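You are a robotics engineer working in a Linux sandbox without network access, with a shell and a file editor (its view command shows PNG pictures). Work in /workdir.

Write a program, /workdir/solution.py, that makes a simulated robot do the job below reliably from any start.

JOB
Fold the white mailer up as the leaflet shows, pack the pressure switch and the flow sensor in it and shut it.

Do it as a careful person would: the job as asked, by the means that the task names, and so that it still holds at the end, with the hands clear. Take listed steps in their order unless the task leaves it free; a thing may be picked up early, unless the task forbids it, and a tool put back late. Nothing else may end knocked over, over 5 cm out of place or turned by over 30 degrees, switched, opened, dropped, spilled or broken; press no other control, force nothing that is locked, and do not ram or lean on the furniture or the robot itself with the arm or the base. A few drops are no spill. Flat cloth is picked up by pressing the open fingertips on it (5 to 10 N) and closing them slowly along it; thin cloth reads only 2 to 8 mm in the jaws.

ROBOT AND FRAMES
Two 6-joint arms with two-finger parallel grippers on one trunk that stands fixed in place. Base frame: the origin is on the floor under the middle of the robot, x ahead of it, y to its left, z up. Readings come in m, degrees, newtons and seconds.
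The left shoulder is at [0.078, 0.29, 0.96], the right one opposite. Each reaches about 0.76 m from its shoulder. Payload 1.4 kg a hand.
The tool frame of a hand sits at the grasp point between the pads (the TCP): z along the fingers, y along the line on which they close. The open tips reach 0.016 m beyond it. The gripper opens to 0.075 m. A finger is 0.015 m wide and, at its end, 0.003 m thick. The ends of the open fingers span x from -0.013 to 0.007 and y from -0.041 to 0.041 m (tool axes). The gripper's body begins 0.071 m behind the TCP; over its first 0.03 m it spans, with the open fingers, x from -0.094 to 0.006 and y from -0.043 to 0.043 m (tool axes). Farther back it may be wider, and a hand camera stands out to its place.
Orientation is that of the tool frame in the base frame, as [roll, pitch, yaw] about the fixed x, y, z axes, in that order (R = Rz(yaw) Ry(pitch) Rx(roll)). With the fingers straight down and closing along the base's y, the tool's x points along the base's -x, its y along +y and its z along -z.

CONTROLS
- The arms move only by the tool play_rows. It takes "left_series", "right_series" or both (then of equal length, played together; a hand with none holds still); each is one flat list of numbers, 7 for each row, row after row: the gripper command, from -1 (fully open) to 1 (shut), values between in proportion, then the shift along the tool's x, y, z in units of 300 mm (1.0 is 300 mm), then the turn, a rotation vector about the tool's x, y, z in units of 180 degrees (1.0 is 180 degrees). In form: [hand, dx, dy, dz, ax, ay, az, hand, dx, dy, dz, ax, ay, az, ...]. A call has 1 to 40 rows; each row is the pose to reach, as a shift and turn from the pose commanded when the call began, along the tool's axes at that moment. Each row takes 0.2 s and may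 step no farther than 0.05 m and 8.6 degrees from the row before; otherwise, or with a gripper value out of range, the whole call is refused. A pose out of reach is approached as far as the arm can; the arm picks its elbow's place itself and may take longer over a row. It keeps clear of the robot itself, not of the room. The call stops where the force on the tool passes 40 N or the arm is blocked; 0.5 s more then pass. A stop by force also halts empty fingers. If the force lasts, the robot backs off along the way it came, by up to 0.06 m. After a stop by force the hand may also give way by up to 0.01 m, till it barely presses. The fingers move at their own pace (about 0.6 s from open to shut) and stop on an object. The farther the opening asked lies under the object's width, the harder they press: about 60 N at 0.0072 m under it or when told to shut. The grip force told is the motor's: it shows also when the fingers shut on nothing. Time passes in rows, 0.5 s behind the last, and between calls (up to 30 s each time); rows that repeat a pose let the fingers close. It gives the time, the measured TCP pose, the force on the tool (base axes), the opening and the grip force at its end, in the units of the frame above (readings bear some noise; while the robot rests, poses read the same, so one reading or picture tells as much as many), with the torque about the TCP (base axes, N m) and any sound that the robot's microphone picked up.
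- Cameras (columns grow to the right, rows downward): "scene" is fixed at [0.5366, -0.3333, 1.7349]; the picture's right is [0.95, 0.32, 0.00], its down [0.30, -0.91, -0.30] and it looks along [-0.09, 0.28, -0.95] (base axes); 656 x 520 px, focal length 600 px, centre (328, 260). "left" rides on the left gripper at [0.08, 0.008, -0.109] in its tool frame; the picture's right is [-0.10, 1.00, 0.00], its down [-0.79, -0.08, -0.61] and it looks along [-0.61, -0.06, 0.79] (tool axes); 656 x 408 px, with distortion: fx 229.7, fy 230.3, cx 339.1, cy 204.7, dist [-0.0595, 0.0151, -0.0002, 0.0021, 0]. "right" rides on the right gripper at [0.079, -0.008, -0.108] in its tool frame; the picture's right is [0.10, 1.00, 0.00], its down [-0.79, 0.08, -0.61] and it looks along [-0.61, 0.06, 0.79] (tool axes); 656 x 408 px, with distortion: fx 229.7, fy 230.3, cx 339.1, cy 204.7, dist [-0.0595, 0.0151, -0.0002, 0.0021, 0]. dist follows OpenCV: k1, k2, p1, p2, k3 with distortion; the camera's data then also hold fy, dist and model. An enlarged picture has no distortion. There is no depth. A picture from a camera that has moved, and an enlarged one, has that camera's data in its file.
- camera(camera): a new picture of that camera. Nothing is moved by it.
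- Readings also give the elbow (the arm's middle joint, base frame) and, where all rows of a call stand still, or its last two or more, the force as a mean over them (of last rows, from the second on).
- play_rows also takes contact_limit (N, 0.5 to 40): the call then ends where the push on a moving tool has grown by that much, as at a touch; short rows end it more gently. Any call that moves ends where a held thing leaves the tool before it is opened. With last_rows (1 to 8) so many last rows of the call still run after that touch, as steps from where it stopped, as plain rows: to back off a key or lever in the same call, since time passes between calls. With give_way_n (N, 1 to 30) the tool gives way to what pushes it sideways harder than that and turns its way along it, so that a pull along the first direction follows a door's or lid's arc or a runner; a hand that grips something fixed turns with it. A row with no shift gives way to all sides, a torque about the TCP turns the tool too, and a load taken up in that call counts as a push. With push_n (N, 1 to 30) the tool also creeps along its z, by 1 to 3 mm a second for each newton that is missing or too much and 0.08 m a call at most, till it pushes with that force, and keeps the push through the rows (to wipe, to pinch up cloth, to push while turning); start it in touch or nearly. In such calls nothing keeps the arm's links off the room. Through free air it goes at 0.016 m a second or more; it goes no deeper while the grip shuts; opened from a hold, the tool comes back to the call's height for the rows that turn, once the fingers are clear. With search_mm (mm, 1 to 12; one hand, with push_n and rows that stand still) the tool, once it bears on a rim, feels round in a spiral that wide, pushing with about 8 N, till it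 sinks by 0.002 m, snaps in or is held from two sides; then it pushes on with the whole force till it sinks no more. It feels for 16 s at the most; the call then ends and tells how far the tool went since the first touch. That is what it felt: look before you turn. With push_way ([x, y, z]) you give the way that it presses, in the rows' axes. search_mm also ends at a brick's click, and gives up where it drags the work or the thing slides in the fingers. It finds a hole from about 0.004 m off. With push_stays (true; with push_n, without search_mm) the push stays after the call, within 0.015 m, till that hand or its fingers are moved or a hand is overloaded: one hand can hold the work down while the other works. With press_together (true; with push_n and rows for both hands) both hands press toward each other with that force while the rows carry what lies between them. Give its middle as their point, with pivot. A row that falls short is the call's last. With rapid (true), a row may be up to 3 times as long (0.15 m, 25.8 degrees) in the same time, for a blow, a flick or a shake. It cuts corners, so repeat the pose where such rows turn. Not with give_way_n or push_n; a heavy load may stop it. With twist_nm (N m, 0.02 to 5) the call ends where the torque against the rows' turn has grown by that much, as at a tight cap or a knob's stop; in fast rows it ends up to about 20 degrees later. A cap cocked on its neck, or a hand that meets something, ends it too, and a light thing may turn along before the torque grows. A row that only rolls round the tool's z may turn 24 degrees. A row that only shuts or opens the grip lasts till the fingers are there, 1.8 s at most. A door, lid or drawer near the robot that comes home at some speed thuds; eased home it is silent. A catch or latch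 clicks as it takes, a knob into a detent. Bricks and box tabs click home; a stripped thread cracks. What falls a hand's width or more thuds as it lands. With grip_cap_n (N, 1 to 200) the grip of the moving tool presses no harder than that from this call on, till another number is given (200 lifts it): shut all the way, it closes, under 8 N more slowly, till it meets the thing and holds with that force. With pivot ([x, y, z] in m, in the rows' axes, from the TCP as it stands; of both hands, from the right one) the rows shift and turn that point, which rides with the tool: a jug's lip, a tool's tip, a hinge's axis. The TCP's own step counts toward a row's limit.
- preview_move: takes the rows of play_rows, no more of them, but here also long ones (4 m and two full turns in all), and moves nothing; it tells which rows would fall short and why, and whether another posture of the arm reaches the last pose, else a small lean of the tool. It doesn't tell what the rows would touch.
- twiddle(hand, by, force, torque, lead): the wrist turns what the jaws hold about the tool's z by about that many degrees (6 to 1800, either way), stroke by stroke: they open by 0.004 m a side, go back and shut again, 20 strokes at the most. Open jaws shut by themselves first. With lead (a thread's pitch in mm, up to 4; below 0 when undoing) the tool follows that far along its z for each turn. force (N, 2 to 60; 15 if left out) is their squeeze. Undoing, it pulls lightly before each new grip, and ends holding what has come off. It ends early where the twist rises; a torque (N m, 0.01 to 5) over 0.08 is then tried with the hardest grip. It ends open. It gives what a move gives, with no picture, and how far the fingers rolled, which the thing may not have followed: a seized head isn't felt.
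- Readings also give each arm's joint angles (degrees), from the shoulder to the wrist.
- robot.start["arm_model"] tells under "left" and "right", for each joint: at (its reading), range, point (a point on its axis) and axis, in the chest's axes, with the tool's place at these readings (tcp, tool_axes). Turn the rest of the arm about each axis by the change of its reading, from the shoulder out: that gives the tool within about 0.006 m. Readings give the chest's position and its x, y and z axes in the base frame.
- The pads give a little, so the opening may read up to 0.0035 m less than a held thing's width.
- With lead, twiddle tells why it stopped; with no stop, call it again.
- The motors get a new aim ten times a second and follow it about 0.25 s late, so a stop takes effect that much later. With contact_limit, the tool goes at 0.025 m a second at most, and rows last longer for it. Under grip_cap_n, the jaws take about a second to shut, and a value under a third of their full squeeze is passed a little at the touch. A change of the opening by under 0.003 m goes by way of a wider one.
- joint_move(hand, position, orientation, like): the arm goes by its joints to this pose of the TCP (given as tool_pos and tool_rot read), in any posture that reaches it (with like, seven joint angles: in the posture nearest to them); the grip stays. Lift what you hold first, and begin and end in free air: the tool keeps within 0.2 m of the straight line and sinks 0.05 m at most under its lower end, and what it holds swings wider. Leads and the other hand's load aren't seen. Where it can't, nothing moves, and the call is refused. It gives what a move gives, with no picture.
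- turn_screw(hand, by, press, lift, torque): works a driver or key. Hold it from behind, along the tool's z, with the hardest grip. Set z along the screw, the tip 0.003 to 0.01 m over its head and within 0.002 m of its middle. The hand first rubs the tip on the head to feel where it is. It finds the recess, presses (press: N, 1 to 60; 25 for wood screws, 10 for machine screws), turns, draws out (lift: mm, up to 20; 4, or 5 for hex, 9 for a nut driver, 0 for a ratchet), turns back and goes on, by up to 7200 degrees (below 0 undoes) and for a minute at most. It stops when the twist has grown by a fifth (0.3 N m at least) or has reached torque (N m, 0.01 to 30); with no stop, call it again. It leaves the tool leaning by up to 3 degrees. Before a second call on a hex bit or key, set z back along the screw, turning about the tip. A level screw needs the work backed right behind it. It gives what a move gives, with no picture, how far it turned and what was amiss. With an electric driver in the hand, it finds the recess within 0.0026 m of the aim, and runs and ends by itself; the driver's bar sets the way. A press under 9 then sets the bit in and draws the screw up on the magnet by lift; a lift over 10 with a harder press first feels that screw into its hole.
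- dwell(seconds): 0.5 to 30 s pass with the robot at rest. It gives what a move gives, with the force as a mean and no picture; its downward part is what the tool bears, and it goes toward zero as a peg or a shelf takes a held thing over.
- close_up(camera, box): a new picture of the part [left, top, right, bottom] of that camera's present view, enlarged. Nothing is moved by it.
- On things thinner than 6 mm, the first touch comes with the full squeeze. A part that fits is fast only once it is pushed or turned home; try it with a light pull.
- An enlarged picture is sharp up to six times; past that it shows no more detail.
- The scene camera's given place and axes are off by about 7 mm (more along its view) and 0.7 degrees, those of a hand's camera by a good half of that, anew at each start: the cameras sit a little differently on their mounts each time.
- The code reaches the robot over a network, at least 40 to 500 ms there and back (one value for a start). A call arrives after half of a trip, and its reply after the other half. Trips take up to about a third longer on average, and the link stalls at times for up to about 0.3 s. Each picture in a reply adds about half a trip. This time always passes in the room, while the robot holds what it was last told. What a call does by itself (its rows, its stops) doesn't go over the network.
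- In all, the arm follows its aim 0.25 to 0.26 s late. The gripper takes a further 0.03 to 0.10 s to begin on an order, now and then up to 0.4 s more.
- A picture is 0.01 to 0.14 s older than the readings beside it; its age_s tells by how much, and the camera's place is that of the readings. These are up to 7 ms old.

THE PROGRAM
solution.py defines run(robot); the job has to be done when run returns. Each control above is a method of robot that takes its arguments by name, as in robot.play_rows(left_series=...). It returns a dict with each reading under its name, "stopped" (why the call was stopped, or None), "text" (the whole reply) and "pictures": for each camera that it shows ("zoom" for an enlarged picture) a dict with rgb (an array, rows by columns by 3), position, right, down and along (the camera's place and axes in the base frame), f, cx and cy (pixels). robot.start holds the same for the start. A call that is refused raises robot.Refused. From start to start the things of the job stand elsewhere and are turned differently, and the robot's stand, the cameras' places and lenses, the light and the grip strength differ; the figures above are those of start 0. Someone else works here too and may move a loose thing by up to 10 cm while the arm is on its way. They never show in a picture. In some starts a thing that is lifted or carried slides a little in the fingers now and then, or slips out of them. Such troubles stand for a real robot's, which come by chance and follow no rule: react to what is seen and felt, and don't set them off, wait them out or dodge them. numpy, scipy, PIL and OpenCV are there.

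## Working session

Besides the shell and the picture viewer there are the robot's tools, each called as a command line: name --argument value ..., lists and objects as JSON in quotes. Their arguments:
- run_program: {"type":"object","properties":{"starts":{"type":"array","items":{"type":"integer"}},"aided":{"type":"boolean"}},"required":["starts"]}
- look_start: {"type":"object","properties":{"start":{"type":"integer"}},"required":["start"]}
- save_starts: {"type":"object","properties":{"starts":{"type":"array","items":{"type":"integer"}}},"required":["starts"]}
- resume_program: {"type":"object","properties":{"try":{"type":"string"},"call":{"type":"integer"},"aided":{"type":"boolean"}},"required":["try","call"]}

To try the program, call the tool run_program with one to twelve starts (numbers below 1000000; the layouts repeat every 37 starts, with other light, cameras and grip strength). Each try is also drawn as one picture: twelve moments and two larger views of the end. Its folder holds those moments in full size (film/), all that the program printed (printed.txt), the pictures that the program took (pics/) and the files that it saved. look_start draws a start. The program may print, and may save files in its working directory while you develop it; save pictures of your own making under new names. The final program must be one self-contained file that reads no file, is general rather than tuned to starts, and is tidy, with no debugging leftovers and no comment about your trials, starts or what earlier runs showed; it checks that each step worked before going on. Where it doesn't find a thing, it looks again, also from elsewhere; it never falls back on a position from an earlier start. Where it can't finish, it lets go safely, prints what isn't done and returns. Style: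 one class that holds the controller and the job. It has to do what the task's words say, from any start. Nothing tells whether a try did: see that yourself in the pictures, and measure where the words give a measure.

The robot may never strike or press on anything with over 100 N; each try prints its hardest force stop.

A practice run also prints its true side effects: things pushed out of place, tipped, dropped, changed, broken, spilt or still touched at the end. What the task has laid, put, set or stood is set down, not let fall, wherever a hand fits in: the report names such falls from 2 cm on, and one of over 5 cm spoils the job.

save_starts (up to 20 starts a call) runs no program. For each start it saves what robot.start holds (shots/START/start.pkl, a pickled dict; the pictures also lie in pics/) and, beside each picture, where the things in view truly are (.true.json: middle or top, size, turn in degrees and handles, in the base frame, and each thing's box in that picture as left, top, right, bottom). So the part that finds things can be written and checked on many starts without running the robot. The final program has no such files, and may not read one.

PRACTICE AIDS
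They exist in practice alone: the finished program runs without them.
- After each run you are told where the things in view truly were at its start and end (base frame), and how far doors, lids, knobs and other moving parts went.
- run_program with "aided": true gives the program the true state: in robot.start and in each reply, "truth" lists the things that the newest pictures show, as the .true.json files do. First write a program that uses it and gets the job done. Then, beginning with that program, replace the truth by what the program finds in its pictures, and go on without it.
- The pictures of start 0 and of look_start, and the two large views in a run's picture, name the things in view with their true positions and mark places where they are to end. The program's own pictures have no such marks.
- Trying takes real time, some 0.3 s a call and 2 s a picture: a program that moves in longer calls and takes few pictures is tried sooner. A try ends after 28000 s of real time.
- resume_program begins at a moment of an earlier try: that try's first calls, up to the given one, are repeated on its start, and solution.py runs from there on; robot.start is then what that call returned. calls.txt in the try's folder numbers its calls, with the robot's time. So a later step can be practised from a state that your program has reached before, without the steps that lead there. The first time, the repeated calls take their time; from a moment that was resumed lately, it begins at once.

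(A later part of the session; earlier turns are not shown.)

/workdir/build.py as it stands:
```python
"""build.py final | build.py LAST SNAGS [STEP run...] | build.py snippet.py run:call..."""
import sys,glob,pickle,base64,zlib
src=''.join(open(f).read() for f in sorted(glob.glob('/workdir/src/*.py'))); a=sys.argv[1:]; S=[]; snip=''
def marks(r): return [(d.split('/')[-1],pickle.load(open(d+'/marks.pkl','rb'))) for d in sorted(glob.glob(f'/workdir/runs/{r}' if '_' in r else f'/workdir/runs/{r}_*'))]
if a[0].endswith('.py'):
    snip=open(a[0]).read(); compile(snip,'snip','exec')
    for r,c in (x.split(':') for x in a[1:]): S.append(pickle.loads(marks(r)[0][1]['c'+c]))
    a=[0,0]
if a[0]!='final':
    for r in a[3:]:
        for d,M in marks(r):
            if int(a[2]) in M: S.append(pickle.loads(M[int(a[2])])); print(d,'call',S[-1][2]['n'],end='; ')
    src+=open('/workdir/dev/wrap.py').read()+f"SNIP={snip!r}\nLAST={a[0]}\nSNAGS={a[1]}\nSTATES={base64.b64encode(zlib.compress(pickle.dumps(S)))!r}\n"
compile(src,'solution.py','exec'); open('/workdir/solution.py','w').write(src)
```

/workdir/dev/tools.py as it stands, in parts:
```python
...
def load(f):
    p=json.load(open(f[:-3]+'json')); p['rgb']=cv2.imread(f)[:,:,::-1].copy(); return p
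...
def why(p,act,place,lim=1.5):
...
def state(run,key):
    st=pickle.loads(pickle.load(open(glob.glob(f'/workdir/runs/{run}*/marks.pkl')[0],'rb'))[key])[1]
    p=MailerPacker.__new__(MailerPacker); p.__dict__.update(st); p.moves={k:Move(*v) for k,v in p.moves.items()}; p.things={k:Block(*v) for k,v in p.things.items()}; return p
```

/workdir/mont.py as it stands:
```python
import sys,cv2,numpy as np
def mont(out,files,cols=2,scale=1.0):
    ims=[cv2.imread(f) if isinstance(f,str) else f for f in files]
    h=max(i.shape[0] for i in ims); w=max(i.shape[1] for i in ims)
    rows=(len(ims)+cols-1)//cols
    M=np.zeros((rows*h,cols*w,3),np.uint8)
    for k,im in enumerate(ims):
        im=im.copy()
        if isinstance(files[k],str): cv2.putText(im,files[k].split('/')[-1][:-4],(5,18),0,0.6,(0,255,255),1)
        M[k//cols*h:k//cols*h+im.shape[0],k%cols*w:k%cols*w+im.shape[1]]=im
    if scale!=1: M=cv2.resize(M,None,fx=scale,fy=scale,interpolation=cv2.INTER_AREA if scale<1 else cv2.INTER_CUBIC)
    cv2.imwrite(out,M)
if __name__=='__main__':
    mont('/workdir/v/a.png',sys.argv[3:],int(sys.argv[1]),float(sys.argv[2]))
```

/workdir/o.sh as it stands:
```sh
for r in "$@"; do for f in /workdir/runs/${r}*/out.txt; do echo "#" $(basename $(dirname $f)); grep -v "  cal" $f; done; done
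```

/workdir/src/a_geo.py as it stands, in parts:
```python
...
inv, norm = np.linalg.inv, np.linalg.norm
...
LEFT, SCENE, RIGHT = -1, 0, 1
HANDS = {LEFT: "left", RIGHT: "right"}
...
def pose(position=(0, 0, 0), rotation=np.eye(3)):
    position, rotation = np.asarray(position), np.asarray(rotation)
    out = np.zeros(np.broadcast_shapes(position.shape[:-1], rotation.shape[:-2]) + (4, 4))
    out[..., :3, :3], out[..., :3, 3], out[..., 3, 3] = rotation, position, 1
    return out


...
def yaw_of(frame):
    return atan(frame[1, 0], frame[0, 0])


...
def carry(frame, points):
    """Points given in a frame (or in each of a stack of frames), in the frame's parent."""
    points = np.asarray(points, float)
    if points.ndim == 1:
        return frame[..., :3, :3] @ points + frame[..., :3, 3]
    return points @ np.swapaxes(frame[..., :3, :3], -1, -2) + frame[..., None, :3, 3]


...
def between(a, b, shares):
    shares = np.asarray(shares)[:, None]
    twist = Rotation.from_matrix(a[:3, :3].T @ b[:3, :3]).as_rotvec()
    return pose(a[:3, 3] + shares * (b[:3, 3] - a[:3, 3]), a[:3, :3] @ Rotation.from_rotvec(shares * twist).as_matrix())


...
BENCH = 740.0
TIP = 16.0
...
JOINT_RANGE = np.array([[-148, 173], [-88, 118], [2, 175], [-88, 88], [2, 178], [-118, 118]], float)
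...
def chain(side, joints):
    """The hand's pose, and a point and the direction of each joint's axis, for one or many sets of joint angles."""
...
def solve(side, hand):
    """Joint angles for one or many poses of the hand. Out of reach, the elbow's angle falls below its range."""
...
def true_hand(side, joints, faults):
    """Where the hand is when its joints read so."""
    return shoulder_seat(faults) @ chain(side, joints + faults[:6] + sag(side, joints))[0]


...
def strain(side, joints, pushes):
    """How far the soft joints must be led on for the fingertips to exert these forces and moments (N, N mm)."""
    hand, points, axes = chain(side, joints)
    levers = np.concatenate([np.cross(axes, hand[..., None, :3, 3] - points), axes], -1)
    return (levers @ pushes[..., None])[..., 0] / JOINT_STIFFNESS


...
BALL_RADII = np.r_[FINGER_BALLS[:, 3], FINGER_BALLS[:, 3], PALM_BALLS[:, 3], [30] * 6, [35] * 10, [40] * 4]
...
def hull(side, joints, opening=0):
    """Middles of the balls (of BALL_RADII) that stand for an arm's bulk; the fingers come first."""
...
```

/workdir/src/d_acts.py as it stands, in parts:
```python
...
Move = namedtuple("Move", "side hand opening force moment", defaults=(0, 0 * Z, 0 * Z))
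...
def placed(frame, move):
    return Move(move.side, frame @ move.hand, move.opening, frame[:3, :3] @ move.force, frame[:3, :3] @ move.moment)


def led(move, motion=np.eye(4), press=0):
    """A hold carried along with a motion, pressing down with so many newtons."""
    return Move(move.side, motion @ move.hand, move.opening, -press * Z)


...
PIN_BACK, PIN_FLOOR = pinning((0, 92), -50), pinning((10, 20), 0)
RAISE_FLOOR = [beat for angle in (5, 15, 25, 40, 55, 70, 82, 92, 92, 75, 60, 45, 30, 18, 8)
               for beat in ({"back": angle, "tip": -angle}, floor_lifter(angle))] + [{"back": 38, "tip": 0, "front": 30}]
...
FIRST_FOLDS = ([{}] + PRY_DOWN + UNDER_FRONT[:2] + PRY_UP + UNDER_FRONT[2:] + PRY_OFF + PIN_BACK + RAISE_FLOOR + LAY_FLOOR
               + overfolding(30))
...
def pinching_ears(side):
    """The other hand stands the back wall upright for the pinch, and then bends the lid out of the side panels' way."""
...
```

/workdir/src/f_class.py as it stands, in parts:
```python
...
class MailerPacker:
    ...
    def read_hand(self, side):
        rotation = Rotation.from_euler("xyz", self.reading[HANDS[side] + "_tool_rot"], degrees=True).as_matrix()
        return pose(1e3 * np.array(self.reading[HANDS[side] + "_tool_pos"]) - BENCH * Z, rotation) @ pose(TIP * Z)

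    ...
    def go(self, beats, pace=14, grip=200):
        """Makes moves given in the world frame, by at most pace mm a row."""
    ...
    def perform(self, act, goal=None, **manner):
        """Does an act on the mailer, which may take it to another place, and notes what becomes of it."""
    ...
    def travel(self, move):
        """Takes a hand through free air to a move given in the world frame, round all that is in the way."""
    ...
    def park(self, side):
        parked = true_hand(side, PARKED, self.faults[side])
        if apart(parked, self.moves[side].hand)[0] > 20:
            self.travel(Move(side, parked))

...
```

```bash
cd /workdir && sh o.sh 102_start33 | cut -c1-200 | head -40;  sh o.sh 102_start9 | cut -c1-200; sh o.sh 102_start21 | cut -c1-150 | head -12
```

```text
# 102_start33
== 0 find the mailer t=0 cpu=1
41 survey: box(0, 0, 0, 0) LOOK 0.97/378
== 1 make room t=91 cpu=36
   station 370,16,-22 0.5 from 300,111,-83
49 slide: L(-55 130 83)-0-0-2 o0.0 F1 R(170 0 83)-2-1-2 o0.0 F1 box(-16, -2, -6, 0) front?
   station 370,16,-22 0.5 from 278,78,-60
58 slide: L(-55 130 83)-0+2-1 o0.0 F1 R(170 -0 83)-2+0-2 o0.0 F3 box(-28, 0, -12, 0) front?
   station 370,16,-22 0.5 from 344,25,-34
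67 slide: L(-0 165 83)-1-2-1 o0.0 F2 R(115 -0 83)-3-0-3 o0.0 F2 box(-7, 0, -4, 0)
   station 370,16,-22 0.5 from 350,28,-30
== 2 fold the front wall up t=141 cpu=51
   station 370,16,-22 0.5 from 350,28,-30
75 approach: box(-1, 1, 0, 0) LOOK 0.89/396
77 get_under_front: L(-35 -77 1)+2-1-2 o63.2 F18 R(30 -126 6)-1-1+1 o0.0 F2 box(-1, -2, 0, 0)
78 get_under_front: L(-35 -76 14)+3+2-4 o60.3 F22 front=24
79 get_under_front: R(30 -92 13)-1-3-3 o0.0 F4
80 get_under_front: L(-35 -77 73)-1-1-1 o74.9 F2 box(-4, 2, 1, 2) front=10
83 fold_front: L(0 92 3)-3+0+0 o0.0 F17 R(30 -91 28)-0+1+0 o0.0 F3 box(-3, 3, 1, 0) front=28
84 fold_front: L(10 20 3)-3+1+1 o0.0 F20 back=6
86 fold_front: box(-1, 3, 0, 0) LOOK 0.84/423 front~83(28)
86 do_job: L(12 20 3)-3+1+1 o0.0 F20 R(29 -91 28)-0+1-0 o0.0 F1 SNAG the walls did not come up ['fold_front']
97 inspect: box(0, -1, 0, 0) LOOK 0.94/991
== 2 fold the front wall up t=205 cpu=56
   station 360,40,-22 0.5 from 348,31,-29
103 slide: L(-55 130 83)+1+1+0 o0.0 F3 R(170 0 83)-2+0-2 o0.0 F1 box(-1, -1, 0, 0) front?
   station 360,40,-22 0.5 from 359,39,-22
111 approach: box(0, 1, 0, 0) LOOK 0.91/407
113 get_under_front: L(-35 -77 1)+2-2-1 o63.4 F17 R(30 -126 6)-0+0+0 o0.0 F2 box(0, -1, 0, 0)
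114 get_under_front: L(-35 -76 14)+3+8-7 o38.2 F18 box(0, -3, 0, 0) front=68
115 get_under_front: R(30 -92 13)-1+0-1 o0.0 F1 box(-1, -3, 0, 0) front=88
116 get_under_front: L(-35 -77 73)-1-1+0 o74.9 F3 box(0, 1, 0, 2) front=42
119 fold_front: L(0 92 3)-2+1+0 o0.0 F15 R(30 -91 28)-1+0+2 o0.0 F2 box(0, 0, 0, 0) front=31 back=-0
120 fold_front: L(10 20 3)-4+1+1 o0.0 F21 back=6
122 fold_front: LOOK 0.83/426 front~83(31)
122 do_job: L(10 20 3)-4+1+1 o0.0 F21 R(30 -90 28)-1+0+2 o0.0 F2 SNAG the walls did not come up ['fold_front']
133 inspect: LOOK 0.94/974
== 2 fold the front wall up t=286 cpu=65
   station 360,40,-22 0.5 from 358,37,-22
138 approach: LOOK 0.86/381
# 102_start9
== 0 find the mailer t=0 cpu=1
41 survey: box(0, 0, 0, 0) LOOK 0.97/381
== 1 make room t=87 cpu=35
   station 370,160,-26 0.5 from 339,155,-79
49 slide: L(-55 130 83)+0-1-1 o0.0 F2 R(115 0 83)-1-1-3 o0.0 F2 box(-2, 1, -4, 0)
   station 370,160,-26 0.5 from 327,188,-30
58 slide: L(-55 130 83)-0+2-1 o0.0 F1 R(115 -0 83)-1-0-3 o0.0 F4 box(-2, 2, -1, 0)
   station 370,160,-26 0.5 from 351,179,-27
== 2 fold the front wall up t=123 cpu=49
   station 370,160,-26 0.5 from 351,179,-27
67 slide: L(-55 130 83)-1+3-1 o0.0 F1 R(115 0 83)-0+0-3 o0.0 F2 box(-1, 3, 1, 0)
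   station 370,160,-26 0.5 from 371,163,-25
75 approach: box(-2, 0, 0, 0) LOOK 0.95/510
77 get_under_front: L(-35 -77 1)+1-1-0 o63.6 F20 R(30 -127 6)-1-1+1 o0.0 F1 box(-2, -3, 0, 0)
78 get_under_front: L(-35 -76 14)+1+2-2 o60.8 F22 front=24
79 get_under_front: R(30 -92 13)-1-3-4 o0.0 F3
80 get_under_front: L(-35 -77 73)-0-2-0 o74.9 F1 box(-3, 1, 1, 2) front=10
83 fold_front: L(-0 92 3)-2+3+1 o0.0 F19 R(30 -91 28)-0-0+1 o0.0 F1 box(-3, 13, 1, 38) back=38
84 fold_front: L(10 20 3)-3+1+1 o0.0 F28 box(-2, 1, 1, 0) front=30 back=35
86 fold_front: box(-1, 2, 0, 0) LOOK 0.85/513 front~66(30)
87 fold_front: L(-16 20 68)+1+2-1 o0.0 F2 R(30 -104 63)-0+1-1 o0.0 F2 box(0, 7, 1, 0) front=70
90 fold_front: box(-1, 0, -1, 0) LOOK 0.91/868
== 3 fold the back wall up t=187 cpu=59
94 approach: box(-3, -1, 0, 0) LOOK 0.90/507 lid~-4
95 take: R(45 -62 29)-0+1+1 o2.3 F2 box(-2, 2, 0, 0)
   station 380,196,-30 2.1 from 376,168,-23
96 carry_for: R(45 -62 29)-1-0+2 o2.3 F4 box(-2, 0, 0, 1)
99 approach: box(2, -3, -1, 1) LOOK 0.93/533
100 take: L(-99 78 20)-1-0+2 o2.0 F3 box(3, -2, -1, 1)
101 leave: R(48 -93 99)+1+1-2 o32.4 F3 front=67
   station 560,148,-22 2.4 from 378,201,-29
103 fold_back: L(-99 58 33)+4+1+4 o2.0 F4 box(8, -3, -2, 1) back=79
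104 leave: L(-156 68 80)+0+2+0 o32.0 F3 box(8, -3, -1, 0) back=64
106 fold_back: box(-3, -2, -1, 0) LOOK 0.90/677
== 4 fold the right ears in t=225 cpu=66
109 approach: box(-1, -3, -1, 0) LOOK 0.93/691
110 take: L(-56 97 100)-1-0+1 o2.0 F4 lid=2
   station 340,256,-62 1.6 from 568,145,-23
111 carry_for: L(-56 97 100)+1+1+1 o2.0 F1 box(3, 1, 0, 0)
112 steady: L(-56 70 108)-1-5-2 o2.0 F8 box(2, -13, 0, 0) back=73 lid=5
115 approach: box(-1, -1, 0, 0) front? LOOK 0.86/593
117 fold_ears: R(117 -15 82)+0-0-3 o0.0 F3 box(-2, -1, 0, 0) front=78 feR=69 beR=73 front?
119 fold_ears: box(-1, 0, 0, 0) front? LOOK 0.87/596 front~66
== 5 raise the right wall t=256 cpu=69
   station 330,172,-74 2.4 from 329,248,-62
121 carry_for: L(-58 84 108)-2-1+1 o2.0 F1 box(-4, 9, 0, 0) front=66 back=76
122 steady: L(-56 70 108)-1-0-1 o2.0 F12 box(0, -3, 0, 0) lid=3
125 approach: box(-1, -1, -1, 0) front? LOOK 0.91/703
127 crease_side: L(-57 72 108)+1-2+0 o2.0 F4 R(190 -3 100)-0+1-1 o0.0 F2 box(-1, -4, -1, 0) front=63 outR=45 topR=13 front?
129 crease_side: box(-2, -1, 0, 0) front? LOOK 0.90/739 topR~5(13) inR~5(1)
== 6 fold the left ears in t=283 cpu=73
132 approach: box(-1, 0, -1, 0) front? LOOK 0.88/758 topR~5(13) inR~5(1)
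133 take: R(56 74 108)-1-1+2 o2.0 F8 front?
134 leave: L(-118 83 151)+1+1+0 o32.0 F3 front?
   station 390,40,-98 1.9 from 325,169,-74
136 carry_for: R(56 74 108)-3-4+3 o2.0 F2 box(-4, -10, 1, 1)
137 steady: R(56 70 108)-1-3-0 o2.0 F8 box(-2, -10, 1, 1)
140 approach: box(-1, -2, -1, 1) front? LOOK 0.85/596 topR~5(13) inR~5(1)
142 fold_ears: L(-117 -17 84)-1-0-2 o0.0 F2 box(3, -5, -2, 0) back=72 lid=7 feL=69 beL=69 front?
144 fold_ears: box(2, -4, -1, 0) front? LOOK 0.90/702 topR~5 inR~5(1)
== 7 raise the left wall t=322 cpu=77
145 steady: R(56 70 108)+1+1-0 o2.0 F10 box(1, -5, 0, 0) back=74 front?
148 approach: box(-1, -4, 0, 0) outR=41 front? LOOK 0.91/619 topR~5(13) inR~5(1)
150 crease_side: L(-190 -3 100)+0+0-1 o0.0 F2 R(55 71 108)+0-2-0 o2.0 F9 box(-1, -6, 0, 0) lid=4 feL=84 beL=86 outL=45 topL=13 front?
152 crease_side: box(1, -3, 0, 0) front? LOOK 0.89/622 feL~69 beL~72 topL~5(13) inL~5(1) outR~45(41) topR~5(13) inR~5(1)
== 8 roll and lock the right wall t=339 cpu=78
   station 430,124,-98 1.8 from 376,42,-97
154 carry_for: R(57 74 108)+0-2+2 o2.0 F5 box(3, -2, 0, 0) beL=71
155 steady: R(56 63 109)+0+1-0 o2.0 F10 box(1, -1, 0, 0) back=79
158 approach: box(1, 0, 0, 0) feL=69 outL=38 front? LOOK 0.89/673 topL~5(13) inL~5(1) topR~5 inR~5(1)
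159 square_up: L(-79 4 12)-1+1+0 o1.2 F6 R(56 57 109)-2+7+3 o2.0 F4 box(0, 0, 0, 0) front=67 feL=90 outL=32
160 square_up: L(-79 4 12)-1-2-2 o2.0 F1 box(-1, -3, 0, 0) front=70
161 leave: R(117 63 152)+0+1-1 o32.0 F3 box(2, -9, -4, 0) back=64 feL=88
165 approach: box(-1, -1, 0, 0) outL=34 outR=38 LOOK 0.45/311* back~93(64) beL~97(69) topL~5(13) inL~5(1) beR~84 topR~5(13) inR~5(1)
166 square_up: R(42 -49 30)+0-0-1 o2.3 F8 box(-6, -2, 1, 0) front=93 feL=92 feR=88
167 square_up: L(-82 8 16)-2-4-3 o2.7 F2 R(42 -52 30)-1+0-1 o2.7 F9 box(-4, 0, 0, 0) front=87 feR=81
168 square_up: L(-82 8 16)-2-4-3 o2.0 F2
169 square_up: R(77 -55 96)-1-0-1 o32.4 F3 box(-3, 1, 0, 0) back=62 feL=88
171 square_up: box(-1, -1, 0, 0) LOOK 0.84/730 beL~94(69) topL~5(13) inL~5(1) topR~5(13) inR~5(1)
171 do_job: L(-81 7 16)-2-3-3 o2.0 F1 R(78 -57 96)-1-0-1 o32.4 F3 SNAG the walls do not stay upright ['first_side', 'square_up']
182 inspect: box(1, 0, -1, 0) front=67 lid=1 feL=69 feR=69 LOOK 0.85/1340 feL~95(69) beL~91(69) topL~5(13) inL~5(1) topR~5 inR~5
== 8 roll and lock the right wall t=405 cpu=92
185 approach: box(3, 3, -1, 0) front? LOOK 0.77/776 feL~104 beL~92(69) topL~5 inL~5 topR~5(13) inR~5(1)
185 do_job: L(-233 -201 188)+0+0-0 o0.0 F1 R(120 124 136)+0-1+2 o37.8 F4 front? SNAG a place is out of reach ['first_side', 'square_up', 'steady', 'get_hold', 'take', 'perform', 'go']
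193 inspect: box(1, 0, -1, 0) LOOK 0.86/1338 feL~96(69) beL~91(69) topL~5(13) inL~5(1) topR~5 inR~5
== 8 roll and lock the right wall t=427 cpu=95
196 approach: box(-3, 3, 0, 0) front? LOOK 0.86/845 feL~98 beL~91(69) topL~5 inL~5 topR~5(13) inR~5(1)
197 take: R(56 103 97)-0-1+2 o2.0 F5 box(-3, 0, 0, 1) front?
198 steady: R(56 63 109)+3-9-4 o2.0 F7 box(0, -25, 0, 0) back=70 lid=10
201 approach: box(2, -1, 0, 0) front? LOOK 0.79/625 feL~94(69) beL~89(69) topL~5(13) inL~5(1) topR~5 inR~5(1)
204 approach: box(1, 0, 0, 0) front? LOOK 0.84/707 feL~93(69) topL~5(13) inL~5(1) topR~5 inR~5(1)
205 square_up: L(-79 4 12)-0+1+1 o0.8 F4 R(56 57 109)+1+5+1 o2.0 F3 box(-2, -1, -1, 0) front=69 back=81 lid=2 feL=93
205 do_job: L(-79 4 12)-0+1+1 o0.8 F4 R(56 57 109)+1+5+1 o2.0 F3 SNAG the jaws missed the ears ['first_side', 'square_up']
== end t=449 cpu=97
# 102_start21
== 0 find the mailer t=0 cpu=1
   ! 17 left hand ou row 8 (row 8: the arm would meet the robot's body; short by 
   ! 19 left hand ou row 1 (row 1: the arm would meet the robot's body; short by 
   ! 21 left hand ou row 1 (row 1: the arm would meet the robot's body; short by 
   ! 23 left hand ou row 11 (row 11: the arm would meet the robot's body; short b
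23 do_job: L(-124 21 182)+0+0+0 o0.0 F1 R(141 -487 187)+0+0+0 o0.0 F1 box(0, 0, 0, 0) SNAG an arm could not follow ['survey', 'park', 'travel', 'go', 
== 0 find the mailer t=51 cpu=17
   ! 24 left hand ou row 38 (row 38: the arm would meet the robot's body; short b
24 do_job: L(-111 129 208)+0+0+0 o0.0 F2 R(141 -487 187)+0+0+0 o0.0 F1 SNAG an arm could not follow ['survey', 'park_both', 'park', 'travel', 'go', 'p
== 0 find the mailer t=60 cpu=17
   ! 25 left hand ou row 1 (row 1: the arm would meet the robot's body; short by 
```

```bash
cd /workdir && cat > x.py <<'E'
raw=[]
def one(b,**k):
    p.perform([b],**k); r=p.reading
    for s in HANDS: raw.append((s,p.orders[s],p.read_hand(s),r[HANDS[s]+'_joint angles'],r[HANDS[s]+'_ft_force'],r[HANDS[s]+'_wrist_torque']))
    pickle.dump(raw,open('raw.pkl','wb'))
if p.D['n']<100:
    p.travel(placed(p.frame,PIN_BACK[0]))
    for b in PIN_BACK+RAISE_FLOOR[:16]:
        if not isinstance(b,dict): one(b)
else:
    for b in pinching_ears(LEFT)[:-1]: one(b)
E
python3 build.py x.py 102_start33:80 102_start9:158
```

```text
(no output)
```

resume_program --try "102_start33" --call 80 --aided true

```text
start 33: the program ran to its end; ended at 181 s after 15 calls; force stops 0; side effects: mailer back is still touched; picture: runs/104_start33/film.png
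truly, at the start (base frame, m): white mailer middle [0.291, 0.109, 0.741], turned -83.0 degrees; pressure switch middle [0.49, -0.194, 0.754], turned -64.0 degrees; white mailer inside top [0.295, 0.109, 0.743], turned -83.0 degrees; flow sensor middle [0.573, -0.162, 0.754], turned -74.0 degrees; white mailer back wall middle [0.37, 0.118, 0.741], turned to -0.0 degrees (shut 90.0, open 0.0); white mailer left outer wall middle [0.278, 0.219, 0.741], turned to -0.0 degrees (shut 90.0, open 0.0); white mailer front wall middle [0.213, 0.099, 0.741], turned to 0.0 degrees (shut 90.0, open 0.0); white mailer left back ear middle [0.356, 0.22, 0.741], turned to 0.0 degrees (shut 90.0, open 0.0); white mailer left wall top middle [0.274, 0.25, 0.741], turned to -0.0 degrees (shut 90.0, open 0.0); white mailer left front ear middle [0.202, 0.201, 0.741], turned to -0.0 degrees (shut 90.0, open 0.0); white mailer right outer wall middle [0.304, -0.001, 0.741], turned to -0.0 degrees (shut 90.0, open 0.0); white mailer right back ear middle [0.38, 0.017, 0.741], turned to 0.0 degrees (shut 90.0, open 0.0); white mailer lid middle [0.446, 0.128, 0.741], turned to -0.0 degrees (shut 90.0, open 0.0); white mailer left inner wall middle [0.271, 0.279, 0.741], turned to -0.0 degrees (shut 90.0, open 0.0); white mailer left lid wing middle [0.436, 0.219, 0.741], turned to 0.0 degrees (shut 90.0, open 0.0); white mailer right front ear middle [0.226, -0.002, 0.741], turned to -0.0 degrees (shut 90.0, open 0.0)
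truly, at the end (base frame, m): white mailer middle [0.339, 0.03, 0.75], turned -29.0 degrees; pressure switch middle [0.49, -0.194, 0.754], turned -64.0 degrees; white mailer inside top [0.341, 0.033, 0.75], turned -29.0 degrees; flow sensor middle [0.573, -0.162, 0.754], turned -74.0 degrees; white mailer back wall middle [0.377, 0.099, 0.741], turned to 8.9 degrees (shut 90.0, open 0.0); white mailer lid middle [0.414, 0.167, 0.742], turned to 1.2 degrees (shut 90.0, open 0.0); white mailer left back ear middle [0.286, 0.146, 0.742], turned to 1.2 degrees (shut 90.0, open 0.0); white mailer right back ear middle [0.466, 0.048, 0.742], turned to 0.3 degrees (shut 90.0, open 0.0); white mailer left lid wing middle [0.333, 0.211, 0.743], turned to 1.2 degrees (shut 90.0, open 0.0); white mailer right lid wing middle [0.495, 0.123, 0.742], turned to 0.3 degrees (shut 90.0, open 0.0); white mailer tuck flap middle [0.449, 0.231, 0.744], turned to 0.5 degrees (shut 90.0, open 0.0); white mailer left outer wall middle [0.242, 0.083, 0.75], turned to 0.7 degrees (shut 90.0, open 0.0); white mailer right outer wall middle [0.436, -0.023, 0.75], turned to 0.5 degrees (shut 90.0, open 0.0); white mailer front wall middle [0.305, -0.032, 0.777], turned to 35.5 degrees (shut 90.0, open 0.0); white mailer right front ear middle [0.396, -0.08, 0.776], turned to 0.2 degrees (shut 90.0, open 0.0); white mailer left wall top middle [0.214, 0.098, 0.75], turned to -1.1 degrees (shut 90.0, open 0.0)
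truly, parts that move: white mailer back wall turns from 90 (shut) to 0 (open) degrees: -0 at the start, -0.1 to 35.4 on the way, 8.9 at the end; white mailer left outer wall turns from 90 (shut) to 0 (open) degrees: -0 at the start, -0.3 to 0.8 on the way, 0.7 at the end; white mailer front wall turns from 90 (shut) to 0 (open) degrees: 0 at the start, 0 to 43.4 on the way, 35.5 at the end; white mailer left back ear turns from 90 (shut) to 0 (open) degrees: 0 at the start, 0 to 1.3 on the way, 1.2 at the end; white mailer left wall top turns from 90 (shut) to 0 (open) degrees: -0 at the start, -1.1 to -0 on the way, -1.1 at the end; white mailer left front ear turns from 90 (shut) to 0 (open) degrees: -0 at the start, -0 to -0 on the way, 0 at the end; white mailer right outer wall turns from 90 (shut) to 0 (open) degrees: -0 at the start, -0 to 0.5 on the way, 0.5 at the end; white mailer right back ear turns from 90 (shut) to 0 (open) degrees: 0 at the start, 0 to 0.3 on the way, 0.3 at the end
```

resume_program --try "102_start9" --call 158 --aided true

```text
start 9: the program ran to its end; ended at 370 s after 15 calls; force stops 0; side effects: mailer left front ear is still touched; mailer lid is still touched; mailer right dust is still touched; picture: runs/105_start9/film.png
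truly, at the start (base frame, m): white mailer middle [0.337, 0.155, 0.741], turned -79.0 degrees; pressure switch middle [0.514, -0.062, 0.754], turned -113.0 degrees; white mailer inside top [0.341, 0.156, 0.743], turned -79.0 degrees; flow sensor middle [0.593, -0.104, 0.754], turned -123.0 degrees; white mailer back wall middle [0.415, 0.17, 0.741], turned to -0.0 degrees (shut 90.0, open 0.0); white mailer left outer wall middle [0.316, 0.265, 0.741], turned to -0.0 degrees (shut 90.0, open 0.0); white mailer left back ear middle [0.394, 0.27, 0.741], turned to 0.0 degrees (shut 90.0, open 0.0); white mailer front wall middle [0.259, 0.141, 0.741], turned to 0.0 degrees (shut 90.0, open 0.0); white mailer left wall top middle [0.31, 0.295, 0.741], turned to -0.0 degrees (shut 90.0, open 0.0); white mailer left front ear middle [0.241, 0.241, 0.741], turned to -0.0 degrees (shut 90.0, open 0.0); white mailer right outer wall middle [0.357, 0.046, 0.741], turned to -0.0 degrees (shut 90.0, open 0.0); white mailer right back ear middle [0.432, 0.069, 0.741], turned to 0.0 degrees (shut 90.0, open 0.0); white mailer lid middle [0.49, 0.185, 0.741], turned to -0.0 degrees (shut 90.0, open 0.0); white mailer left inner wall middle [0.305, 0.324, 0.741], turned to -0.0 degrees (shut 90.0, open 0.0); white mailer left lid wing middle [0.474, 0.275, 0.741], turned to 0.0 degrees (shut 90.0, open 0.0); white mailer right front ear middle [0.28, 0.04, 0.741], turned to -0.0 degrees (shut 90.0, open 0.0)
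truly, at the end (base frame, m): white mailer middle [0.43, 0.125, 0.741], turned -99.0 degrees; pressure switch middle [0.514, -0.062, 0.754], turned -113.0 degrees; white mailer inside top [0.434, 0.124, 0.743], turned -99.0 degrees; flow sensor middle [0.593, -0.104, 0.754], turned -123.0 degrees; white mailer right lid wing middle [0.479, 0.024, 0.846], turned to 0.2 degrees (shut 90.0, open 0.0); white mailer left outer wall middle [0.446, 0.23, 0.757], turned to 34.0 degrees (shut 90.0, open 0.0); white mailer left front ear middle [0.399, 0.211, 0.775], turned to 89.8 degrees (shut 90.0, open 0.0); white mailer left back ear middle [0.476, 0.205, 0.77], turned to 72.9 degrees (shut 90.0, open 0.0); white mailer left wall top middle [0.45, 0.255, 0.775], turned to 13.1 degrees (shut 90.0, open 0.0); white mailer lid middle [0.493, 0.115, 0.846], turned to 1.8 degrees (shut 90.0, open 0.0); white mailer left inner wall middle [0.453, 0.275, 0.797], turned to 1.3 degrees (shut 90.0, open 0.0); white mailer tuck flap middle [0.5, 0.114, 0.919], turned to 0.5 degrees (shut 90.0, open 0.0); white mailer front wall middle [0.367, 0.135, 0.766], turned to 63.1 degrees (shut 90.0, open 0.0); white mailer right back ear middle [0.45, 0.035, 0.77], turned to 75.0 degrees (shut 90.0, open 0.0); white mailer back wall middle [0.484, 0.117, 0.769], turned to 82.2 degrees (shut 90.0, open 0.0); white mailer left lid wing middle [0.507, 0.206, 0.846], turned to 0.6 degrees (shut 90.0, open 0.0)
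truly, parts that move: white mailer back wall turns from 90 (shut) to 0 (open) degrees: -0 at the start, -0 to 88 on the way, 82.2 at the end; white mailer left outer wall turns from 90 (shut) to 0 (open) degrees: -0 at the start, -0 to 78.7 on the way, 34 at the end; white mailer left back ear turns from 90 (shut) to 0 (open) degrees: 0 at the start, 0 to 85.8 on the way, 72.9 at the end; white mailer front wall turns from 90 (shut) to 0 (open) degrees: 0 at the start, 0 to 77.9 on the way, 63.1 at the end; white mailer left wall top turns from 90 (shut) to 0 (open) degrees: -0 at the start, -0 to 18.5 on the way, 13.1 at the end; white mailer left front ear turns from 90 (shut) to 0 (open) degrees: -0 at the start, -1.1 to 91.4 on the way, 89.8 at the end; white mailer right outer wall turns from 90 (shut) to 0 (open) degrees: -0 at the start, -0 to 79.6 on the way, 40.5 at the end; white mailer right back ear turns from 90 (shut) to 0 (open) degrees: 0 at the start, -1.4 to 86.2 on the way, 75 at the end
```

```bash
cd /workdir && sh o.sh 104 105 | cut -c1-200
```

```text
# 104_start33
82 one: L(-17 112 68)-1-2+1 o0.0 F1 box(-3, 3, 1, 2)
83 one: L(-6 99 26)-1+0+1 o0.0 F1 box(-3, 4, 1, 2)
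84 one: L(-1 93 7)-2-1+0 o0.0 F3
85 one: L(0 92 3)-2+0+2 o0.0 F9 box(-3, 4, 1, 3) back=3
86 one: L(0 92 3)-3+0+2 o0.0 F10
87 one: L(0 92 3)-3+1+0 o0.0 F17
88 one: R(30 -92 20)+0-2-3 o0.0 F4 box(-3, 4, 1, 6) back=6
89 one: R(30 -87 45)-0-3-4 o0.0 F5 box(-4, 4, 1, 13) front=14 back=13
90 one: R(30 -75 66)-1-5-4 o0.0 F5 box(-4, 6, 1, 20) front=17 back=20
91 one: R(30 -51 93)-3-4-5 o0.0 F4 box(-4, 13, 1, 35) back=34
92 one: R(30 -22 112)-5-13-14 o0.0 F6 box(-3, 13, 1, 36) front=43
93 one: R(30 9 128)-1-4-2 o0.0 F2 box(-3, 4, 1, 9) front=36 back=9
94 one: R(30 36 134)-1-1+0 o0.0 F3
95 one: R(30 60 134)-1-1+3 o0.0 F3
== end t=180 cpu=1
# 105_start9
159 one: L(-86 -20 100)-0-1-1 o40.2 F2 front?
160 one: L(-86 0 62)-1-2-1 o40.2 F3
161 one: L(-86 8 34)-2-2-1 o40.2 F2
162 one: L(-65 8 30)-7-0+1 o30.0 F7 feL=79 beL=77
163 one: R(56 40 109)+0+5+0 o2.0 F9 box(0, 1, -1, 0) back=87 lid=10 feL=84 beL=80 beR=81
164 one: L(-74 6 24)-2-0+0 o10.1 F2 box(0, 2, -2, 0) feL=91
165 one: L(-76 4 12)-1+1+1 o9.0 F2 box(0, 2, -1, 0)
166 one: L(-79 4 12)-2+1+1 o1.2 F3
167 one: L(-79 4 12)-2+1+1 o1.2 F2
168 one: L(-79 4 12)-1+0+1 o1.2 F4
169 one: R(56 48 110)-1+3+3 o2.0 F2 box(-1, 3, -1, 0) lid=5
170 one: R(56 59 109)-1+7+3 o2.0 F4 back=83 lid=-0 beL=75 beR=76
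171 one: R(56 70 106)-1+12+2 o2.0 F4 back=77 lid=-5 beL=69 beR=73
172 one: R(56 70 106)-1+12+2 o2.0 F2
173 one: R(56 57 109)-1+8+3 o2.0 F7 back=82 lid=2 beL=73 outL=34 beR=75
== end t=370 cpu=1
```

```bash
cd /workdir && cat > /tmp/a.py <<'E'
exec(open('/workdir/dev/tools.py').read())
np.set_printoptions(precision=2,suppress=True,linewidth=220)
for run in ('104_start33','105_start9'):
    raw=pickle.load(open(f'/workdir/runs/{run}/raw.pkl','rb'))
    for s in HANDS:
        A=[];B=[]
        for side,o,h,q,F,T in raw:
            if side!=s: continue
            qr=solve(s,h); dq=solve(s,o)-qr
            F=np.array(F); T=np.array(T)*1e3+np.cross(-TIP*h[:3,2],F)
            A.append(dq); B.append(strain(s,qr,-np.r_[F,T]))
        A=np.array(A);B=np.array(B)
        print(run,s,'std dq',A.std(0),'resid mean',(A-B).mean(0),'std',(A-B).std(0),'slope',np.array([np.polyfit(B[:,j],A[:,j],1)[0] for j in range(6)]))
for d in sorted(glob.glob('/workdir/runs/102_*')):
    M=pickle.load(open(d+'/marks.pkl','rb'))
    if 1 in M:
        _,st,D,_=pickle.loads(M[1]); W=D['W']; c=np.array([st['shape']['x'],st['shape']['y'],0]); print(d[-7:],(carry(W,c)-c)[:2],yaw_of(W).round(2),[st['faults'][s][12:] for s in HANDS],st['faults'][0][:3])
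p=state('102_start33',2)
for pl in ((350,28,-30),(370,16,-22),(360,40,-22),(390,16,-30)): why(p,FIRST_FOLDS,np.array(pl,float),1.6)
E
python3 /tmp/a.py
```

```text
104_start33 -1 std dq [0.15 0.4  0.11 0.3  1.42 0.52] resid mean [ 0.02  0.19 -0.53  0.3   0.42  0.02] std [0.14 0.14 0.23 1.04 0.32 0.37] slope [0.7  0.92 0.17 0.12 1.21 0.94]
104_start33 1 std dq [0.05 0.25 0.25 1.2  0.4  0.37] resid mean [ 0.05  0.03 -0.1   0.32  0.21 -0.14] std [0.04 0.2  0.24 0.81 1.02 0.42] slope [0.55 2.53 0.7  1.04 0.19 0.34]
105_start9 -1 std dq [0.06 0.12 0.09 1.   0.38 0.26] resid mean [-0.01  0.05 -0.21  0.06 -0.38  0.13] std [0.06 0.09 0.11 0.88 0.41 0.2 ] slope [0.39 0.72 0.37 0.56 0.47 0.78]
105_start9 1 std dq [0.05 0.22 0.26 1.57 1.13 0.3 ] resid mean [-0.05  0.11 -0.43  0.68 -0.14 -0.22] std [0.1  0.18 0.09 1.62 1.2  0.6 ] slope [ 0.14  0.57  0.86  0.49  0.42 -0.24]
_start0 [1.23 3.56] 0.37 [array([13.49,  6.41, -6.74]), array([ -9.13, -11.22,   1.21])] [-1.04 -5.26  8.48]
_start1 [1.56 1.69] 0.08 [array([-11.61,   0.23,   0.56]), array([ 7.46, -0.95,  0.95])] [ 3.94 -0.67 13.16]
start14 [-3.39  0.41] 0.47 [array([-5.17,  1.08,  4.03]), array([ 6.77, -1.86, -0.28])] [-3.09 -0.93 14.84]
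start25 [ 6.01 -1.82] -0.75 [array([-6.4 , -1.53,  3.57]), array([3.9 , 0.43, 3.78])] [ 3.39 -3.95 15.64]
start33 [8.71 2.33] 0.03 [array([-3.34,  0.14,  0.51]), array([ 2.92, -0.95,  2.53])] [-2.21 -1.18  7.2 ]
start36 [7.17 0.29] 0.03 [array([2.01, 0.57, 2.54]), array([-1.5 ,  0.18,  3.03])] [1.42 3.27 6.65]
_start9 [ 2.13 -0.44] -0.37 [array([ 5.66, -1.86,  0.2 ]), array([-6.13, -0.03,  4.58])] [-0.52 -6.2   6.77]
[350.  28. -30.] {'card': (0.3, 29), 'arms': (0.7, 6)}
[370.  16. -22.] {'card': (0.7, 81), 'arms': (0.7, 6), 'Rtray': (0.5, 14)}
[360.  40. -22.] {'card': (0.5, 49), 'arms': (0.7, 6), 'Rtray': (0.5, 14)}
[390.  16. -30.] {'card': (-0.5, 0), 'arms': (0.7, 6), 'Rtray': (0.8, 14)}
```

```bash
cd /workdir && cat > x.py <<'E'
R=p.robot; raw=[]
def err(s): return (solve(s,p.orders[s])-solve(s,p.read_hand(s))).round(2),(p.orders[s]-p.read_hand(s))[:3,3].round(1)
def jm(s,H):
    T=H@pose(-TIP*Z); t0=p.reading['time_s']
    p.reading=R.joint_move(hand=HANDS[s],position=((T[:3,3]+BENCH*Z)/1e3).tolist(),orientation=Rotation.from_matrix(T[:3,:3]).as_euler('xyz',degrees=True).tolist(),like=p.reading[HANDS[s]+'_joint angles'])
    p.orders[s]=H; p.moves[s]=Move(s,true_hand(s,solve(s,H),p.faults[s])); say('jm',s,*err(s),p.reading['time_s']-t0)
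def wiggle(s):
    m=p.moves[s]; E=[]
    for d in (40*Z,-40*Z,40*X,-40*X):
        p.go([led(m,pose(d)),m]); E.append(np.r_[err(s)])
    say('wiggle',s,np.mean(E,0).round(2))
for s in HANDS:
    wiggle(s); jm(s,p.read_hand(s)); wiggle(s)
say(p.reading['text'][:100])
rng=np.random.default_rng(1)
for s in HANDS:
    p.travel(Move(s,true_hand(s,np.array([10,10,100,50,90,0.]),p.faults[s]))); O=p.orders[s]@pose(-TIP*Z); n=0
    while n<(260 if s<0 else 140):
        q=rng.uniform((-40,-75,60,-85,15,-110),(100,50,165,85,165,110)); B=hull(s,q); H=chain(s,q)[0]
        if (B[:,2]-BALL_RADII).min()<20 or B[:-12,0].min()>200 or B[:-12,0].min()<0: continue
        J=solve(s,between(O,H@pose(-TIP*Z),np.linspace(0,1,20))@pose(TIP*Z))
        if (J<JOINT_RANGE[:,0]+3).any() or (J>JOINT_RANGE[:,1]-3).any(): continue
        S=inv(O)@H@pose(-TIP*Z); n+=1
        r=R.preview_move(**{HANDS[s]+'_series':[1,*(S[:3,3]/300),*(Rotation.from_matrix(S[:3,:3]).as_rotvec()/np.pi)]})
        raw.append((s,O,H@pose(-TIP*Z),r['text'][:400]))
    p.park(s)
pickle.dump(raw,open('raw.pkl','wb'))
E
python3 build.py x.py 102_start1:41
```

```text
(no output)
```

resume_program --try "102_start1" --call 41

```text
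start 1: the program ran to its end; ended at 176 s after 422 calls; force stops 0; side effects: none; picture: runs/106_start1/film.png
truly, at the start (base frame, m): white mailer middle [0.258, 0.09, 0.741], turned -82.0 degrees; pressure switch middle [0.646, -0.076, 0.754], turned 28.0 degrees; white mailer inside top [0.262, 0.091, 0.743], turned -82.0 degrees; flow sensor middle [0.61, 0.006, 0.754], turned 18.0 degrees; white mailer left back ear middle [0.321, 0.202, 0.741], turned to 0.0 degrees (shut 90.0, open 0.0); white mailer left lid wing middle [0.401, 0.203, 0.741], turned to 0.0 degrees (shut 90.0, open 0.0); white mailer left outer wall middle [0.243, 0.2, 0.741], turned to -0.0 degrees (shut 90.0, open 0.0); white mailer left wall top middle [0.239, 0.231, 0.741], turned to -0.0 degrees (shut 90.0, open 0.0); white mailer back wall middle [0.337, 0.101, 0.741], turned to -0.0 degrees (shut 90.0, open 0.0); white mailer left inner wall middle [0.234, 0.26, 0.741], turned to -0.0 degrees (shut 90.0, open 0.0); white mailer lid middle [0.413, 0.112, 0.741], turned to -0.0 degrees (shut 90.0, open 0.0); white mailer left front ear middle [0.167, 0.181, 0.741], turned to -0.0 degrees (shut 90.0, open 0.0); white mailer tuck flap middle [0.486, 0.122, 0.741], turned to -0.0 degrees (shut 90.0, open 0.0); white mailer front wall middle [0.181, 0.079, 0.741], turned to 0.0 degrees (shut 90.0, open 0.0); white mailer right lid wing middle [0.427, 0.021, 0.741], turned to 0.0 degrees (shut 90.0, open 0.0); white mailer right back ear middle [0.349, 0.0, 0.741], turned to 0.0 degrees (shut 90.0, open 0.0)
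truly, at the end (base frame, m): white mailer middle [0.258, 0.09, 0.741], turned -82.0 degrees; pressure switch middle [0.646, -0.076, 0.754], turned 28.0 degrees; white mailer inside top [0.262, 0.091, 0.743], turned -82.0 degrees; flow sensor middle [0.61, 0.006, 0.754], turned 18.0 degrees; white mailer left inner wall middle [0.234, 0.26, 0.741], turned to -0.0 degrees (shut 90.0, open 0.0); white mailer left wall top middle [0.239, 0.231, 0.741], turned to -0.0 degrees (shut 90.0, open 0.0); white mailer left outer wall middle [0.243, 0.2, 0.741], turned to -0.0 degrees (shut 90.0, open 0.0); white mailer left back ear middle [0.321, 0.202, 0.741], turned to 0.0 degrees (shut 90.0, open 0.0); white mailer left front ear middle [0.167, 0.181, 0.741], turned to -0.0 degrees (shut 90.0, open 0.0); white mailer left lid wing middle [0.401, 0.203, 0.741], turned to 0.0 degrees (shut 90.0, open 0.0); white mailer right inner wall middle [0.282, -0.08, 0.741], turned to -0.0 degrees (shut 90.0, open 0.0); white mailer back wall middle [0.337, 0.101, 0.741], turned to -0.0 degrees (shut 90.0, open 0.0); white mailer front wall middle [0.181, 0.079, 0.741], turned to 0.0 degrees (shut 90.0, open 0.0); white mailer lid middle [0.413, 0.112, 0.741], turned to -0.0 degrees (shut 90.0, open 0.0); white mailer right wall top middle [0.278, -0.05, 0.741], turned to -0.0 degrees (shut 90.0, open 0.0); mailer leaflet middle [0.631, 0.328, 0.873], turned -35.0 degrees
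truly, parts that move: white mailer left back ear turns from 90 (shut) to 0 (open) degrees: 0 at the start, 0 to 0 on the way, 0 at the end; white mailer left lid wing turns from 90 (shut) to 0 (open) degrees: 0 at the start, 0 to 0 on the way, 0 at the end; white mailer left outer wall turns from 90 (shut) to 0 (open) degrees: -0 at the start, -0 to -0 on the way, -0 at the end; white mailer left wall top turns from 90 (shut) to 0 (open) degrees: -0 at the start, -0 to -0 on the way, -0 at the end; white mailer back wall turns from 90 (shut) to 0 (open) degrees: -0 at the start, -0 to -0 on the way, -0 at the end; white mailer left inner wall turns from 90 (shut) to 0 (open) degrees: -0 at the start, -0 to -0 on the way, -0 at the end; white mailer lid turns from 90 (shut) to 0 (open) degrees: -0 at the start, -0 to -0 on the way, -0 at the end; white mailer left front ear turns from 90 (shut) to 0 (open) degrees: -0 at the start, -0 to -0 on the way, -0 at the end
```

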